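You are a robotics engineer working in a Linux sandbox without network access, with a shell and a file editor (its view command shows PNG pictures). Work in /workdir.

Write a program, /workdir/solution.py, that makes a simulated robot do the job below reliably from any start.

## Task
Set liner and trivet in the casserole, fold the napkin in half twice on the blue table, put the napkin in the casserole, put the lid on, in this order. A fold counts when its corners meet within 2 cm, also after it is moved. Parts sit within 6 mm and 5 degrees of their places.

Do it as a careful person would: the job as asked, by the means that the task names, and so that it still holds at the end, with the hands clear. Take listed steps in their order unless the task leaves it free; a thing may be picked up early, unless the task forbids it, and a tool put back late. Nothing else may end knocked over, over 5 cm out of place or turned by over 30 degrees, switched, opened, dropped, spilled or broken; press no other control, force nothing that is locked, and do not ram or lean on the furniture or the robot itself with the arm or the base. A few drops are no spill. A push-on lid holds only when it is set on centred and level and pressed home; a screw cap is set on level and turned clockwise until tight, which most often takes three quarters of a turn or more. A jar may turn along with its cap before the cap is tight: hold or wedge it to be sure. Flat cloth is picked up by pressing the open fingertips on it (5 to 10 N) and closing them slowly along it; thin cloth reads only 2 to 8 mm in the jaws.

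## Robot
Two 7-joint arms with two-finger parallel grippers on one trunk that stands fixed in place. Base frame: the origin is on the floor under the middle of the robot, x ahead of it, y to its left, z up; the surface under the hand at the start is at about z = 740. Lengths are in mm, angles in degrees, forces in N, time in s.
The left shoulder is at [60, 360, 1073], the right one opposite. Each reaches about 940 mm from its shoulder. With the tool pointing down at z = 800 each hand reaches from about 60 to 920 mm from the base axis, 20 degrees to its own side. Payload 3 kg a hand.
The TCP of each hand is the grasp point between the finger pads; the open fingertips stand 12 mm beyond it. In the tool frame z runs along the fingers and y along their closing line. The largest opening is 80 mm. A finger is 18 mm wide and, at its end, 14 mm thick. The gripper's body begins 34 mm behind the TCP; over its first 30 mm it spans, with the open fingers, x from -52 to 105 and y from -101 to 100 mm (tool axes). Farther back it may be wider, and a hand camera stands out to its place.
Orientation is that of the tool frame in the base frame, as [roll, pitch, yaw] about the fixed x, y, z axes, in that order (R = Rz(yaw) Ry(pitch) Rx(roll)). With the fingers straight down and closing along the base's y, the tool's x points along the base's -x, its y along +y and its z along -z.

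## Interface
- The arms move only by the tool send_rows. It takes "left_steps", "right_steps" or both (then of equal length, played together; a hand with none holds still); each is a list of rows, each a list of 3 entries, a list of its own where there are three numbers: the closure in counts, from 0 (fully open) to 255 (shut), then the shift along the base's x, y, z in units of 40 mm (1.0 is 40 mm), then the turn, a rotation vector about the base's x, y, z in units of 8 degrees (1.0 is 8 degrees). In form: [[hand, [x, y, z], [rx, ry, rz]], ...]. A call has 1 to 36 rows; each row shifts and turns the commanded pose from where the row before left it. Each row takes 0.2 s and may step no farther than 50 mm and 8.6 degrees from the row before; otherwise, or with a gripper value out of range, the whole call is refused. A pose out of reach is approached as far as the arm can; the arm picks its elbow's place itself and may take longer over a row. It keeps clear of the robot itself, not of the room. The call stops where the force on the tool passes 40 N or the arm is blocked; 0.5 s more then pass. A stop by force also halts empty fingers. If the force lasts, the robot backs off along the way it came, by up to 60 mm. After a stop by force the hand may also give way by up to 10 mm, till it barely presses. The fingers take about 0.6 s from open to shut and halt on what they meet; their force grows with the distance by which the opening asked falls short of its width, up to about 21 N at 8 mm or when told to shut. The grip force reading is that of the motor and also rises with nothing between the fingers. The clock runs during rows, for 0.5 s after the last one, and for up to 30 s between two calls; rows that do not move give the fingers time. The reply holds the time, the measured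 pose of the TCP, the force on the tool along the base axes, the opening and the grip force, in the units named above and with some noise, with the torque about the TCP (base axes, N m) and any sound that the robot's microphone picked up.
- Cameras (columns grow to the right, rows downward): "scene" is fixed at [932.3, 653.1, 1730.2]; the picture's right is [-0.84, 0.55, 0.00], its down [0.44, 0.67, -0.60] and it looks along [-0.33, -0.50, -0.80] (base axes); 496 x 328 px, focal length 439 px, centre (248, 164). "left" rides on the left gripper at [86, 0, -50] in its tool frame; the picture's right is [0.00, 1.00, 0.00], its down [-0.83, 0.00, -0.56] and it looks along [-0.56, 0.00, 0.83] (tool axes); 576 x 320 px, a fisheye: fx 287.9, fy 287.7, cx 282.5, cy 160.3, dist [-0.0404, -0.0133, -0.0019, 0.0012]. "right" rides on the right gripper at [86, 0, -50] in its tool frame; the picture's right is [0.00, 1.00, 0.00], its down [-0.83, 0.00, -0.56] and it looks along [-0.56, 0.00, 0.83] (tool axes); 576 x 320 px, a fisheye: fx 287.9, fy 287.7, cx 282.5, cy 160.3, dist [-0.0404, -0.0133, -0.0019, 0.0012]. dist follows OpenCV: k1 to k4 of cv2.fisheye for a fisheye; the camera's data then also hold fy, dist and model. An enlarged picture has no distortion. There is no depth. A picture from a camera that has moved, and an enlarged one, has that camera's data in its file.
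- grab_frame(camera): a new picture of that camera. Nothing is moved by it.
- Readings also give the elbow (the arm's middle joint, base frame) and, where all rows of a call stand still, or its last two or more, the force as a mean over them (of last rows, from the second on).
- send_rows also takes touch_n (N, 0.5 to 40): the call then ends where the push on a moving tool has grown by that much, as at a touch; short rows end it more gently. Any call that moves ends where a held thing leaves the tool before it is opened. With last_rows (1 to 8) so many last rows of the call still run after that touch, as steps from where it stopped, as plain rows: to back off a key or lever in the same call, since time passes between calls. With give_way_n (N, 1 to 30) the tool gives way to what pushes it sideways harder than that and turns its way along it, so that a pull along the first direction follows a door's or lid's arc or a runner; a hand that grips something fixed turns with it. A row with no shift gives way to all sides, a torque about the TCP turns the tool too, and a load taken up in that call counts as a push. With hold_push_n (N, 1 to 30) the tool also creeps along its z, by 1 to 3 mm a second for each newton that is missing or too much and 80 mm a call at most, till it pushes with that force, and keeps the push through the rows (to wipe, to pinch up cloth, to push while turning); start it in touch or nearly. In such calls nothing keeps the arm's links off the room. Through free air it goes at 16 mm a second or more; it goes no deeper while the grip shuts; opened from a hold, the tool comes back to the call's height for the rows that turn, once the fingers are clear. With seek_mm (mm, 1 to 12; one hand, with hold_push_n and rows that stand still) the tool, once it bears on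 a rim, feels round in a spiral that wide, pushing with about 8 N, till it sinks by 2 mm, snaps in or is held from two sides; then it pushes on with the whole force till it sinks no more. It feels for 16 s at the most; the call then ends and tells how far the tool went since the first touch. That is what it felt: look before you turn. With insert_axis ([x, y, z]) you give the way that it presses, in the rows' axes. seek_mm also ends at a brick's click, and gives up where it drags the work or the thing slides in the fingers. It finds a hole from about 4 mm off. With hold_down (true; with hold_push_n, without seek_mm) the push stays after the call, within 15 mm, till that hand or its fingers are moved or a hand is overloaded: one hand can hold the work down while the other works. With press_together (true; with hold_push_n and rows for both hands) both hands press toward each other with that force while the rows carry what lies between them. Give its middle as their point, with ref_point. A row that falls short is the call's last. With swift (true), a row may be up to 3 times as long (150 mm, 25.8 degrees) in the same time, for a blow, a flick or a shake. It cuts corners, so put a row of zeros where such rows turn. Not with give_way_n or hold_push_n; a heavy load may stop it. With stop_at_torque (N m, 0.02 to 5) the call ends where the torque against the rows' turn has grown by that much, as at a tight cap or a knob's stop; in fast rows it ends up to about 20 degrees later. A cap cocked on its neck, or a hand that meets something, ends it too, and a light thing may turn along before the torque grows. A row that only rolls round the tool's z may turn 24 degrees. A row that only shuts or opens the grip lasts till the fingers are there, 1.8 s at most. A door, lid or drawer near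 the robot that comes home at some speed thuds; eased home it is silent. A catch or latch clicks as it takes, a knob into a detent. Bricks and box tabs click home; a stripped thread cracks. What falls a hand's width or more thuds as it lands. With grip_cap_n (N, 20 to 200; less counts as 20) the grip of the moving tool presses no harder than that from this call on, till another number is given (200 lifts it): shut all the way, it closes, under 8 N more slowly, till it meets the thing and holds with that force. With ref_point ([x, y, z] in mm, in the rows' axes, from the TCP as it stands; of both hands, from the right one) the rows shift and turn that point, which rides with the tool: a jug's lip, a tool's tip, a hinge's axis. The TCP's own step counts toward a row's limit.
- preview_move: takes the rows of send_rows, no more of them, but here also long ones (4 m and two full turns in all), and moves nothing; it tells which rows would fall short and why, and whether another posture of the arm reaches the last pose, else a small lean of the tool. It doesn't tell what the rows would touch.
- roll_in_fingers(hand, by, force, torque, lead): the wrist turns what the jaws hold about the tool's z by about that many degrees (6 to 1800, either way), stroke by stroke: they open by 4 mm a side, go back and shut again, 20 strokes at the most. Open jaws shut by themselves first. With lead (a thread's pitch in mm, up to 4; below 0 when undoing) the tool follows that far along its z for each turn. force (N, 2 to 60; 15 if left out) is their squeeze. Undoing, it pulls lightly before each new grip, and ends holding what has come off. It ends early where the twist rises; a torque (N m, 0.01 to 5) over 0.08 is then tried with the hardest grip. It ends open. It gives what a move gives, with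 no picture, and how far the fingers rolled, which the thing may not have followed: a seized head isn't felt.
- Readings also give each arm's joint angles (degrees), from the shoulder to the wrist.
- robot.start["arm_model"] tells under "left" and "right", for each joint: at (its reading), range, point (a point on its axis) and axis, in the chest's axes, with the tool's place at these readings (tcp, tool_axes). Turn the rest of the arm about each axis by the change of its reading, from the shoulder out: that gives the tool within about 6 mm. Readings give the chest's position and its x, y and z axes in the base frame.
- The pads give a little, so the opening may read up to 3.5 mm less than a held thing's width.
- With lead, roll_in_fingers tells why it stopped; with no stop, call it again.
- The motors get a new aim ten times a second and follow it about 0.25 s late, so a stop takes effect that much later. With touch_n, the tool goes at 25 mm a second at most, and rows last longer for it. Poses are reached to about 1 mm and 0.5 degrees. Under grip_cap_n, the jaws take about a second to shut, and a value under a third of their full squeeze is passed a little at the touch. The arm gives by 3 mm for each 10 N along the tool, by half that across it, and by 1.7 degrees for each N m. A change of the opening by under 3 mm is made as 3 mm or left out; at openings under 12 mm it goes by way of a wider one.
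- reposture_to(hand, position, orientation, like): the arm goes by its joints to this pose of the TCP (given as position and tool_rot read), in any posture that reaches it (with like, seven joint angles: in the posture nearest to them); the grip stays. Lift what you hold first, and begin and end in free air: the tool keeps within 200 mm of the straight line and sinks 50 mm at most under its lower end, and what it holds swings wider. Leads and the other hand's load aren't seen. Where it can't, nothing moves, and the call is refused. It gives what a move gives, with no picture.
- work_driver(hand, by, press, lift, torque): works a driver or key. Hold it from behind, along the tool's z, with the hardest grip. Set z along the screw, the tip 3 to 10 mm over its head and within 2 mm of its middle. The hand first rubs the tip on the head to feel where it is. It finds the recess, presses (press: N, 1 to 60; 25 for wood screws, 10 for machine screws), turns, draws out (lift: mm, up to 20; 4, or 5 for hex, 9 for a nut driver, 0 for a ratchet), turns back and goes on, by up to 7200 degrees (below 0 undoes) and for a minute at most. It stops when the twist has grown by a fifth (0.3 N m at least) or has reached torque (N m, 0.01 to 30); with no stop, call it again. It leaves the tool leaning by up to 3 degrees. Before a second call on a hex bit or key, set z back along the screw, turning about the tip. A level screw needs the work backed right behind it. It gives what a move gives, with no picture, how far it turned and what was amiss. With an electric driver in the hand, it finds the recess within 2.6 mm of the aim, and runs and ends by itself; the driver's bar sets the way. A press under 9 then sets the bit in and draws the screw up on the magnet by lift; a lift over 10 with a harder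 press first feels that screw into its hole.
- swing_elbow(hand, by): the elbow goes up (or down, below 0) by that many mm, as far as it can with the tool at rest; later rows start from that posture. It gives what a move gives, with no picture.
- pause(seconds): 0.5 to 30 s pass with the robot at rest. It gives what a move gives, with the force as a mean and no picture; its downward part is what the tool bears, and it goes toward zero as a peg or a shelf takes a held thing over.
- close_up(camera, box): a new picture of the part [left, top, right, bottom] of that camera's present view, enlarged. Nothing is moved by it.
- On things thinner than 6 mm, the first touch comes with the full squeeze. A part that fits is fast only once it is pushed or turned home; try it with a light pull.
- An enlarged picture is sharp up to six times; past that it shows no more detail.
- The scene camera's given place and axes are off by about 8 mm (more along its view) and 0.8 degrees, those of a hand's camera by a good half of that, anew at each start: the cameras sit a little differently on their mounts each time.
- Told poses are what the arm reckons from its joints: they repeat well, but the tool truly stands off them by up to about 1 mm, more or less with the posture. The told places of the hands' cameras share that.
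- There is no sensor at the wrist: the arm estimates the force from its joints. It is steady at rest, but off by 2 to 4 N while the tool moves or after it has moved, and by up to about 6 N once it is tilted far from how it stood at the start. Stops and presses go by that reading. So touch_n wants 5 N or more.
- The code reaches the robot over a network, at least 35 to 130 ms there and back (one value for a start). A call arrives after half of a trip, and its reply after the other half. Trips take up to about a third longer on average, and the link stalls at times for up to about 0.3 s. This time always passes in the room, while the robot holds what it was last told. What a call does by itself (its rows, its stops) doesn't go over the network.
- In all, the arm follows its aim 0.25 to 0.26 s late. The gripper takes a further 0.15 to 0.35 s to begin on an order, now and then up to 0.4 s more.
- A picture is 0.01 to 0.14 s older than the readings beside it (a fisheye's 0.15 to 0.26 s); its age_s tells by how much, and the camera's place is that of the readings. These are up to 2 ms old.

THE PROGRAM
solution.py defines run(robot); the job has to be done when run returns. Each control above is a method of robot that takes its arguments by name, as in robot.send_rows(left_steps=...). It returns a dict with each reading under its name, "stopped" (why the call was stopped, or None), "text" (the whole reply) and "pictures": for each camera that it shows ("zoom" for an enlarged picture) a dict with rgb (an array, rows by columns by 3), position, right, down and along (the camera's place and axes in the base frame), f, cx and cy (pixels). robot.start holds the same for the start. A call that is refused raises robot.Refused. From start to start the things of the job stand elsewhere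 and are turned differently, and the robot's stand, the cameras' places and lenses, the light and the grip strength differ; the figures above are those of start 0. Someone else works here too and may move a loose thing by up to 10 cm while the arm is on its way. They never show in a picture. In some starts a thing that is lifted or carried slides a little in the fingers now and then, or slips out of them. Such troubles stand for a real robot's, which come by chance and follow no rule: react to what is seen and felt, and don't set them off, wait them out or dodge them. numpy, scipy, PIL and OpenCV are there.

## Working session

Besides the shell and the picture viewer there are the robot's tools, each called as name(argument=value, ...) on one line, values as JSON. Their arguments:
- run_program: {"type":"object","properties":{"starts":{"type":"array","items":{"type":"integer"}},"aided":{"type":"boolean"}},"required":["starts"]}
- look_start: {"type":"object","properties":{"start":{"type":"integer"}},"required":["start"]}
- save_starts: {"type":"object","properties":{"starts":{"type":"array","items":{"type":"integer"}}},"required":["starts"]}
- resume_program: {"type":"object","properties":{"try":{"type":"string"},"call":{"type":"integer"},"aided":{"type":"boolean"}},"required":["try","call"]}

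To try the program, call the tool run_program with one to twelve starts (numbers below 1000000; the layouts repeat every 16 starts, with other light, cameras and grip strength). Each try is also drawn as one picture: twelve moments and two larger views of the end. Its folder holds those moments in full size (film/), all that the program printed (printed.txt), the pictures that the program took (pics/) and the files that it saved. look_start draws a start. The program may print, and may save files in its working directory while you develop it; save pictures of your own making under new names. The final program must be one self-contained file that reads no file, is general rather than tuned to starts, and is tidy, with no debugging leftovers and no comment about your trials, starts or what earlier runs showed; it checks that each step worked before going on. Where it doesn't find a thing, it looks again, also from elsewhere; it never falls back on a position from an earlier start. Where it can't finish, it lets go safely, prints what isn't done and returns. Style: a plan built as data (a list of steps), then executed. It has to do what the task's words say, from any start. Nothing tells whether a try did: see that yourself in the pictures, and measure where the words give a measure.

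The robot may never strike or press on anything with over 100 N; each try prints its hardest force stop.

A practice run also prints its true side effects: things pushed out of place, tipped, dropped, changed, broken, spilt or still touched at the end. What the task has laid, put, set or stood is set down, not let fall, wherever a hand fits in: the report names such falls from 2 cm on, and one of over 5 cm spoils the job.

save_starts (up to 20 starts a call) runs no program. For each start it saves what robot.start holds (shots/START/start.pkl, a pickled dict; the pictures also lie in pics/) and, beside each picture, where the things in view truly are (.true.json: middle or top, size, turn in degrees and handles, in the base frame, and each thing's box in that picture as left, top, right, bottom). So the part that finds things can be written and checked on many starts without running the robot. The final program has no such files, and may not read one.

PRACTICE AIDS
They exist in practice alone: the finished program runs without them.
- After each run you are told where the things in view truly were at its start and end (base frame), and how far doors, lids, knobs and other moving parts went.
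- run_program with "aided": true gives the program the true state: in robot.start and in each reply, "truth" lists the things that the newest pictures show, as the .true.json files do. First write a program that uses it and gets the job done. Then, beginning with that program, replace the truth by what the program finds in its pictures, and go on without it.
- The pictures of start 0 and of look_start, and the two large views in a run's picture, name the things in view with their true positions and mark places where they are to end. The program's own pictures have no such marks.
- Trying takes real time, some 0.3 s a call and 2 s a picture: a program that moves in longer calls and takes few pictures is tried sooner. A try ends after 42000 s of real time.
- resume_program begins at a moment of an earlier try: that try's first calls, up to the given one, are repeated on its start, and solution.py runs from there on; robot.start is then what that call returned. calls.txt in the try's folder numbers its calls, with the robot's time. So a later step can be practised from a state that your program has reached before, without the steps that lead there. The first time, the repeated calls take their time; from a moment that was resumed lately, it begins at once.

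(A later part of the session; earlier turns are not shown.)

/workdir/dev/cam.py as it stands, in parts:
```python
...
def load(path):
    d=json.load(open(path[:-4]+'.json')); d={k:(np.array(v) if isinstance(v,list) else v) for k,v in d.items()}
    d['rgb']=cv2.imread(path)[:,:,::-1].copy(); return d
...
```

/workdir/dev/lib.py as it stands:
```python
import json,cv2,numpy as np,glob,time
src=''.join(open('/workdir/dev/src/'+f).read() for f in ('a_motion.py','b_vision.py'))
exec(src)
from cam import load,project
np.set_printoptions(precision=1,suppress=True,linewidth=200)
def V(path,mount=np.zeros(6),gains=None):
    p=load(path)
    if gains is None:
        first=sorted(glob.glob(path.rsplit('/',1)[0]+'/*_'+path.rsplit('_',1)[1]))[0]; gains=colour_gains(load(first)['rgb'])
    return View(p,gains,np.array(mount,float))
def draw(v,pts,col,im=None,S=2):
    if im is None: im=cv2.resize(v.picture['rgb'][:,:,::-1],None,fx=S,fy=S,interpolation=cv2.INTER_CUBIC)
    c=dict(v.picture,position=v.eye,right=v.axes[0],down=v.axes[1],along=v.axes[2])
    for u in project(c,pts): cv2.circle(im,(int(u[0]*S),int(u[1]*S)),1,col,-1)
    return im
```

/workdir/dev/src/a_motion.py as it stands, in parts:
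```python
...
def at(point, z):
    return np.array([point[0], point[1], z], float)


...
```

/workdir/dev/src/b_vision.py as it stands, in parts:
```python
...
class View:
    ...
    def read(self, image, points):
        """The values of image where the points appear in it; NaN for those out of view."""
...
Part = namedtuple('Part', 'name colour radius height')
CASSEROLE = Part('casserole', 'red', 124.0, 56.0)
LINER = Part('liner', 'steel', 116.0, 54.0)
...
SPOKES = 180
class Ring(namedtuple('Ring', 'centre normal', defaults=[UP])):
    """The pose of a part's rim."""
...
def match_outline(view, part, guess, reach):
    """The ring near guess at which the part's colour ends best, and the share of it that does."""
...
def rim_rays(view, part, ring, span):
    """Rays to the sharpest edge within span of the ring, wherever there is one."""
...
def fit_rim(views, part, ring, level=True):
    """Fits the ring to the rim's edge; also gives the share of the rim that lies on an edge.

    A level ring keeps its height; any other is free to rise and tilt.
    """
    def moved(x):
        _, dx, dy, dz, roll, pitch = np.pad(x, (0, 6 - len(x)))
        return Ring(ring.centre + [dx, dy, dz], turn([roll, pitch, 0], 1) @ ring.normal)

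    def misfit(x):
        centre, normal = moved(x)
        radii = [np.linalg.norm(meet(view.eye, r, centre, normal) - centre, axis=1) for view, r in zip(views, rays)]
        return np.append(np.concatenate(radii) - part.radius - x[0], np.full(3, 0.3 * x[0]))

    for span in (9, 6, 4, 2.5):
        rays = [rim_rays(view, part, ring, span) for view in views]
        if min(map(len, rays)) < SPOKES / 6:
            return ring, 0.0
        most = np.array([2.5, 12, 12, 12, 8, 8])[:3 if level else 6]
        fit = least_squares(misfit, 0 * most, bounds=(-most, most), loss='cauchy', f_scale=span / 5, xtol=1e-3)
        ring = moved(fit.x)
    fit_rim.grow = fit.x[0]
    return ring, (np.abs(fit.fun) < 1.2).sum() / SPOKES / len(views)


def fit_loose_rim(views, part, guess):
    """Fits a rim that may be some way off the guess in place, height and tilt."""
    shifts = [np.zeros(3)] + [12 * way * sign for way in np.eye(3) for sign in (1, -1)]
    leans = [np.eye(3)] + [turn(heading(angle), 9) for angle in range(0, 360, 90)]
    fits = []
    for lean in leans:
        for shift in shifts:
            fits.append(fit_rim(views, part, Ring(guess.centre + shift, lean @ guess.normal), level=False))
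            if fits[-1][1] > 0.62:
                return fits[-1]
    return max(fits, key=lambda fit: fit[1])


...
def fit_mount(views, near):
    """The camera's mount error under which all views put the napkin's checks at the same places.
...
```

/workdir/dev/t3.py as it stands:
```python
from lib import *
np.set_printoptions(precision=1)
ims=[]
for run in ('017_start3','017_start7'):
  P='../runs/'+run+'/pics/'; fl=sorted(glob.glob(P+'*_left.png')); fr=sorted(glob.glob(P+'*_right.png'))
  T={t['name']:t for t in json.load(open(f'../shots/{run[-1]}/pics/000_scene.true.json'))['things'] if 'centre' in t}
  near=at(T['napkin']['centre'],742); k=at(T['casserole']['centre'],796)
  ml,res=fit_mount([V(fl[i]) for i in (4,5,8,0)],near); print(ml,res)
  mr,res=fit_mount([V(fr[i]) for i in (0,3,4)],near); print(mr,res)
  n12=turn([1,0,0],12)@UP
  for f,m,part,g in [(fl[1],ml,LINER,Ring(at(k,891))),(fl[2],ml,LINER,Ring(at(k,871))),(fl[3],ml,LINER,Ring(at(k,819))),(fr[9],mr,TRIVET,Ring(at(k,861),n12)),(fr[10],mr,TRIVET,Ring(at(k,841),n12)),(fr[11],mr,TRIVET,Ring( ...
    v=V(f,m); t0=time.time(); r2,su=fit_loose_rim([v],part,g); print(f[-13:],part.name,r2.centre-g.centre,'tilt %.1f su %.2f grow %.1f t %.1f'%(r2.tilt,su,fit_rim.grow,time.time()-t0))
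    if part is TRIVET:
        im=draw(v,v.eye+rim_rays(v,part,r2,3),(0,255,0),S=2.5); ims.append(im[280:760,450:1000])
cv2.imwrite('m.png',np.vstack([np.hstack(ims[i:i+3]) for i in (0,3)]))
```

View /workdir/dev/m.png

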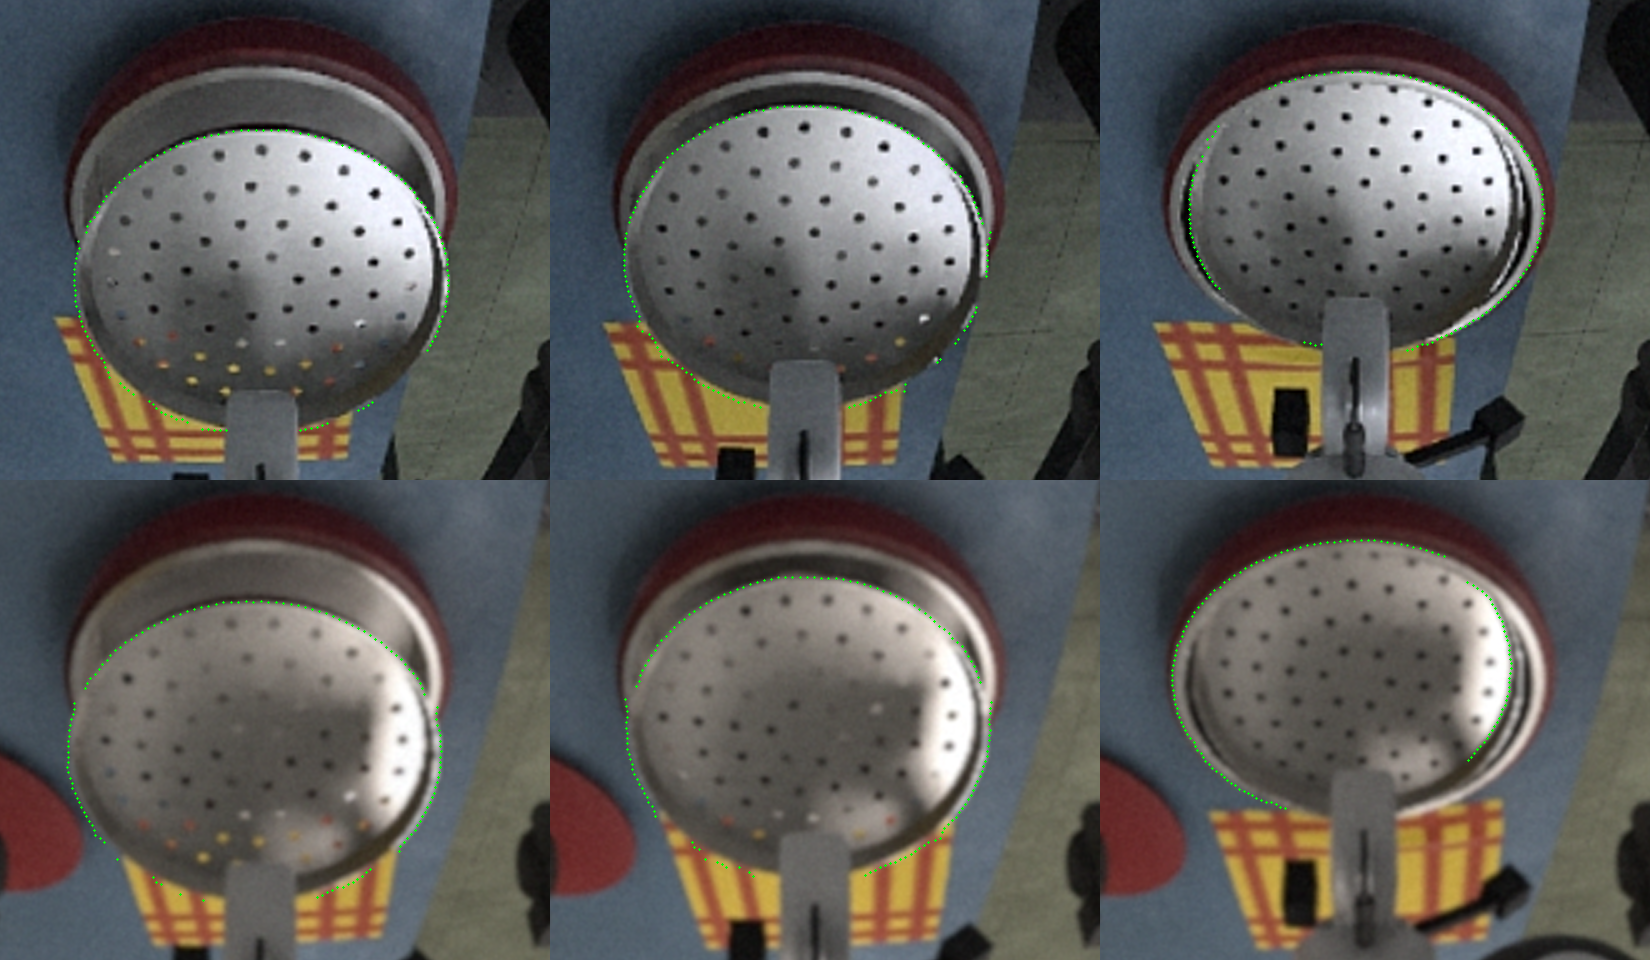

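```bash
cd /workdir/dev; grep -h MOVED ../runs/*/printed.txt; python3 - <<'E'
s=open('src/b_vision.py').read()
s=s.replace("""    return ring, (np.abs(fit.fun) < 1.2).sum() / SPOKES / len(views)
""","""    rays = [rim_rays(view, part, ring, 5) for view in views]
    return ring, (np.abs(misfit(fit.x[:1])) < 1).sum() / SPOKES / len(views)
""").replace("if fits[-1][1] > 0.62:","if fits[-1][1] > 0.5:")
open('src/b_vision.py','w').write(s)
E
python3 t3.py
cat > t4.py <<'E'
from lib import *
ims=[]
for run in ('017_start3','017_start7'):
  P='../runs/'+run+'/pics/'; fl=sorted(glob.glob(P+'*_left.png')); fr=sorted(glob.glob(P+'*_right.png'))
  T={t['name']:t for t in json.load(open(f'../shots/{run[-1]}/pics/000_scene.true.json'))['things'] if 'centre' in t}
  near=at(T['napkin']['centre'],742); k=at(T['casserole']['centre'],796)
  ml,res=fit_mount([V(fl[i]) for i in (4,5,8,0)],near)
  mr,res=fit_mount([V(fr[i]) for i in (0,3,4)],near)
  for f,m,part,z in [(fl[1],ml,CASSEROLE,796),(fl[2],ml,CASSEROLE,796),(fr[9],mr,LINER,802),(fr[10],mr,LINER,802)]:
    v=V(f,m); o=[]
    for d in ((0,0),(20,0),(0,20),(0,-20),(0,50),(0,-50),(40,40)):
        g=at(k+[*d,0],z); r,su=fit_rim([v],part,Ring(g)); o.append('%s %.2f'%((r.centre-g)[:2],su))
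    print(f[-13:],*o)
E
python3 t4.py
```

```text
[ 2.9  2.  -8.  -0.4 -0.4 -0.1] 0.43345175207671827
[ 0.   0.7  4.9 -0.3  0.3  0.5] 0.29278198327865823
/038_left.png liner [ 0.1 -4.8 -0. ] tilt 0.5 su 0.67 grow -0.2 t 0.0
/042_left.png liner [ 0.9 -0.1  1.2] tilt 0.7 su 0.64 grow -0.2 t 0.0
/045_left.png liner [ 0.6 -0.1  1.4] tilt 0.6 su 0.73 grow -0.2 t 0.0
086_right.png trivet [-2.4 -0.7  2.6] tilt 13.1 su 0.73 grow -0.4 t 0.0
091_right.png trivet [ 0.2 -4.9  2.7] tilt 13.4 su 0.74 grow -0.4 t 0.0
093_right.png trivet [ -5.1 -17.2  22.5] tilt 3.3 su 0.65 grow -0.5 t 0.1
[-1.4  4.2 -2.2 -0.1 -0.3 -0.4] 1.2534527960614212
[-0.1  0.5  1.6  0.2  0.4 -0.1] 0.26598988425388087
/037_left.png liner [-0.4 -1.3  2.1] tilt 0.6 su 0.74 grow -0.3 t 0.0
/042_left.png liner [-0.1  3.4  4.1] tilt 0.8 su 0.69 grow -0.3 t 0.0
/045_left.png liner [0.1 2.7 3.8] tilt 0.7 su 0.75 grow -0.3 t 0.0
086_right.png trivet [ 1.7 -3.7  4.9] tilt 12.6 su 0.70 grow -0.3 t 0.0
091_right.png trivet [ 1.1 -5.7  4.9] tilt 12.7 su 0.71 grow -0.5 t 0.0
094_right.png trivet [  9.5 -10.    7.9] tilt 6.9 su 0.63 grow -0.6 t 0.1
/038_left.png [-0.3  2.3] 0.28 [0. 0.] 0.00 [-1.3 -1.5] 0.20 [-0.3 22.1] 0.27 [0. 0.] 0.00 [0. 0.] 0.00 [0. 0.] 0.00
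/042_left.png [0.4 2.9] 0.21 [0. 0.] 0.00 [-0.1 -1.4] 0.18 [0. 0.] 0.00 [0. 0.] 0.00 [0. 0.] 0.00 [0. 0.] 0.00
086_right.png [ 0.1 -0.4] 0.61 [-8.3  1.7] 0.13 [3.9 9.5] 0.11 [-1.4 10.5] 0.29 [-2.9 -9.2] 0.34 [ 2.2 11.4] 0.00 [-0.  -0.2] 0.00
091_right.png [ 0.2 -0.2] 0.58 [-7.7  1.6] 0.11 [3.9 0.4] 0.28 [-1.1  8.1] 0.34 [ 6.8 -6.5] 0.17 [1.3 0.2] 0.00 [-0.4  5. ] 0.00
/037_left.png [-0.9  3.4] 0.25 [0. 0.] 0.00 [-1.2 -1.8] 0.21 [-0.9 23.8] 0.26 [0. 0.] 0.00 [0. 0.] 0.00 [0. 0.] 0.00
/042_left.png [-0.6  5. ] 0.22 [0. 0.] 0.00 [-0.9  0.1] 0.20 [0. 0.] 0.00 [0. 0.] 0.00 [0. 0.] 0.00 [0. 0.] 0.00
086_right.png [ 1.2 -0.4] 0.58 [-6.   2.1] 0.11 [  1.2 -20.3] 0.58 [-1.1  9.8] 0.22 [  1.8 -11.1] 0.34 [ 0.3 14.4] 0.00 [-4.7  0.6] 0.00
091_right.png [ 1. -1.] 0.57 [-3.5 -3.6] 0.09 [4.7 0.9] 0.29 [-0.6  9.6] 0.22 [ 7.8 -8.7] 0.24 [ 0.7 11.7] 0.00 [4.7 5.2] 0.00
```

```bash
cd /workdir/dev; cat > t4.py <<'E'
from lib import *
ims=[]
for run in ('017_start3','017_start7'):
  P='../runs/'+run+'/pics/'; fl=sorted(glob.glob(P+'*_left.png')); fr=sorted(glob.glob(P+'*_right.png'))
  T={t['name']:t for t in json.load(open(f'../shots/{run[-1]}/pics/000_scene.true.json'))['things'] if 'centre' in t}
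  near=at(T['napkin']['centre'],742); k=at(T['casserole']['centre'],745)
  ml,res=fit_mount([V(fl[i]) for i in (4,5,8,0)],near)
  mr,res=fit_mount([V(fr[i]) for i in (0,3,4)],near)
  for f,m in [(fl[1],ml),(fl[2],ml),(fr[9],mr),(fr[10],mr),(fl[0],ml),(fr[0],mr)]:
    v=V(f,m); o=[]
    for R in (114,118,122,126):
        r,su=match_outline(v,Part('f','red',R,0),Ring(k),110); o.append('%s %.2f'%((r.centre-k)[:2],su))
    print(f[-13:],*o)
E
python3 t4.py
```

```text
/038_left.png [-2.  4.] 0.27 [0. 0.] 0.32 [ 0. -4.] 0.38 [ 0. -8.] 0.39
/042_left.png [2. 6.] 0.29 [2. 0.] 0.33 [ 0. -4.] 0.38 [ 0. -8.] 0.40
086_right.png [ 2. -4.] 0.27 [-2.  0.] 0.31 [0. 4.] 0.38 [0. 8.] 0.38
091_right.png [ 2. -4.] 0.29 [0. 0.] 0.33 [0. 4.] 0.38 [ 0. 10.] 0.39
/000_left.png [2. 2.] 0.32 [ 2. -2.] 0.35 [ 2. -8.] 0.38 [  0. -12.] 0.39
000_right.png [ 14. -20.] 0.26 [ 16. -16.] 0.29 [ 14. -12.] 0.30 [14. -8.] 0.32
/037_left.png [2. 6.] 0.27 [0. 2.] 0.32 [ 0. -2.] 0.36 [ 0. -8.] 0.39
/042_left.png [2. 6.] 0.27 [0. 2.] 0.31 [ 0. -2.] 0.36 [-2. -8.] 0.39
086_right.png [ 2. -4.] 0.30 [2. 0.] 0.34 [0. 6.] 0.39 [ 0. 10.] 0.39
091_right.png [ 0. -4.] 0.30 [0. 0.] 0.33 [0. 6.] 0.38 [ 0. 10.] 0.38
/000_left.png [-4.  2.] 0.32 [ 0. -2.] 0.38 [ 2. -6.] 0.40 [  6. -10.] 0.37
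000_right.png [-8. -2.] 0.21 [-4. -2.] 0.22 [0. 0.] 0.23 [4. 0.] 0.24
```

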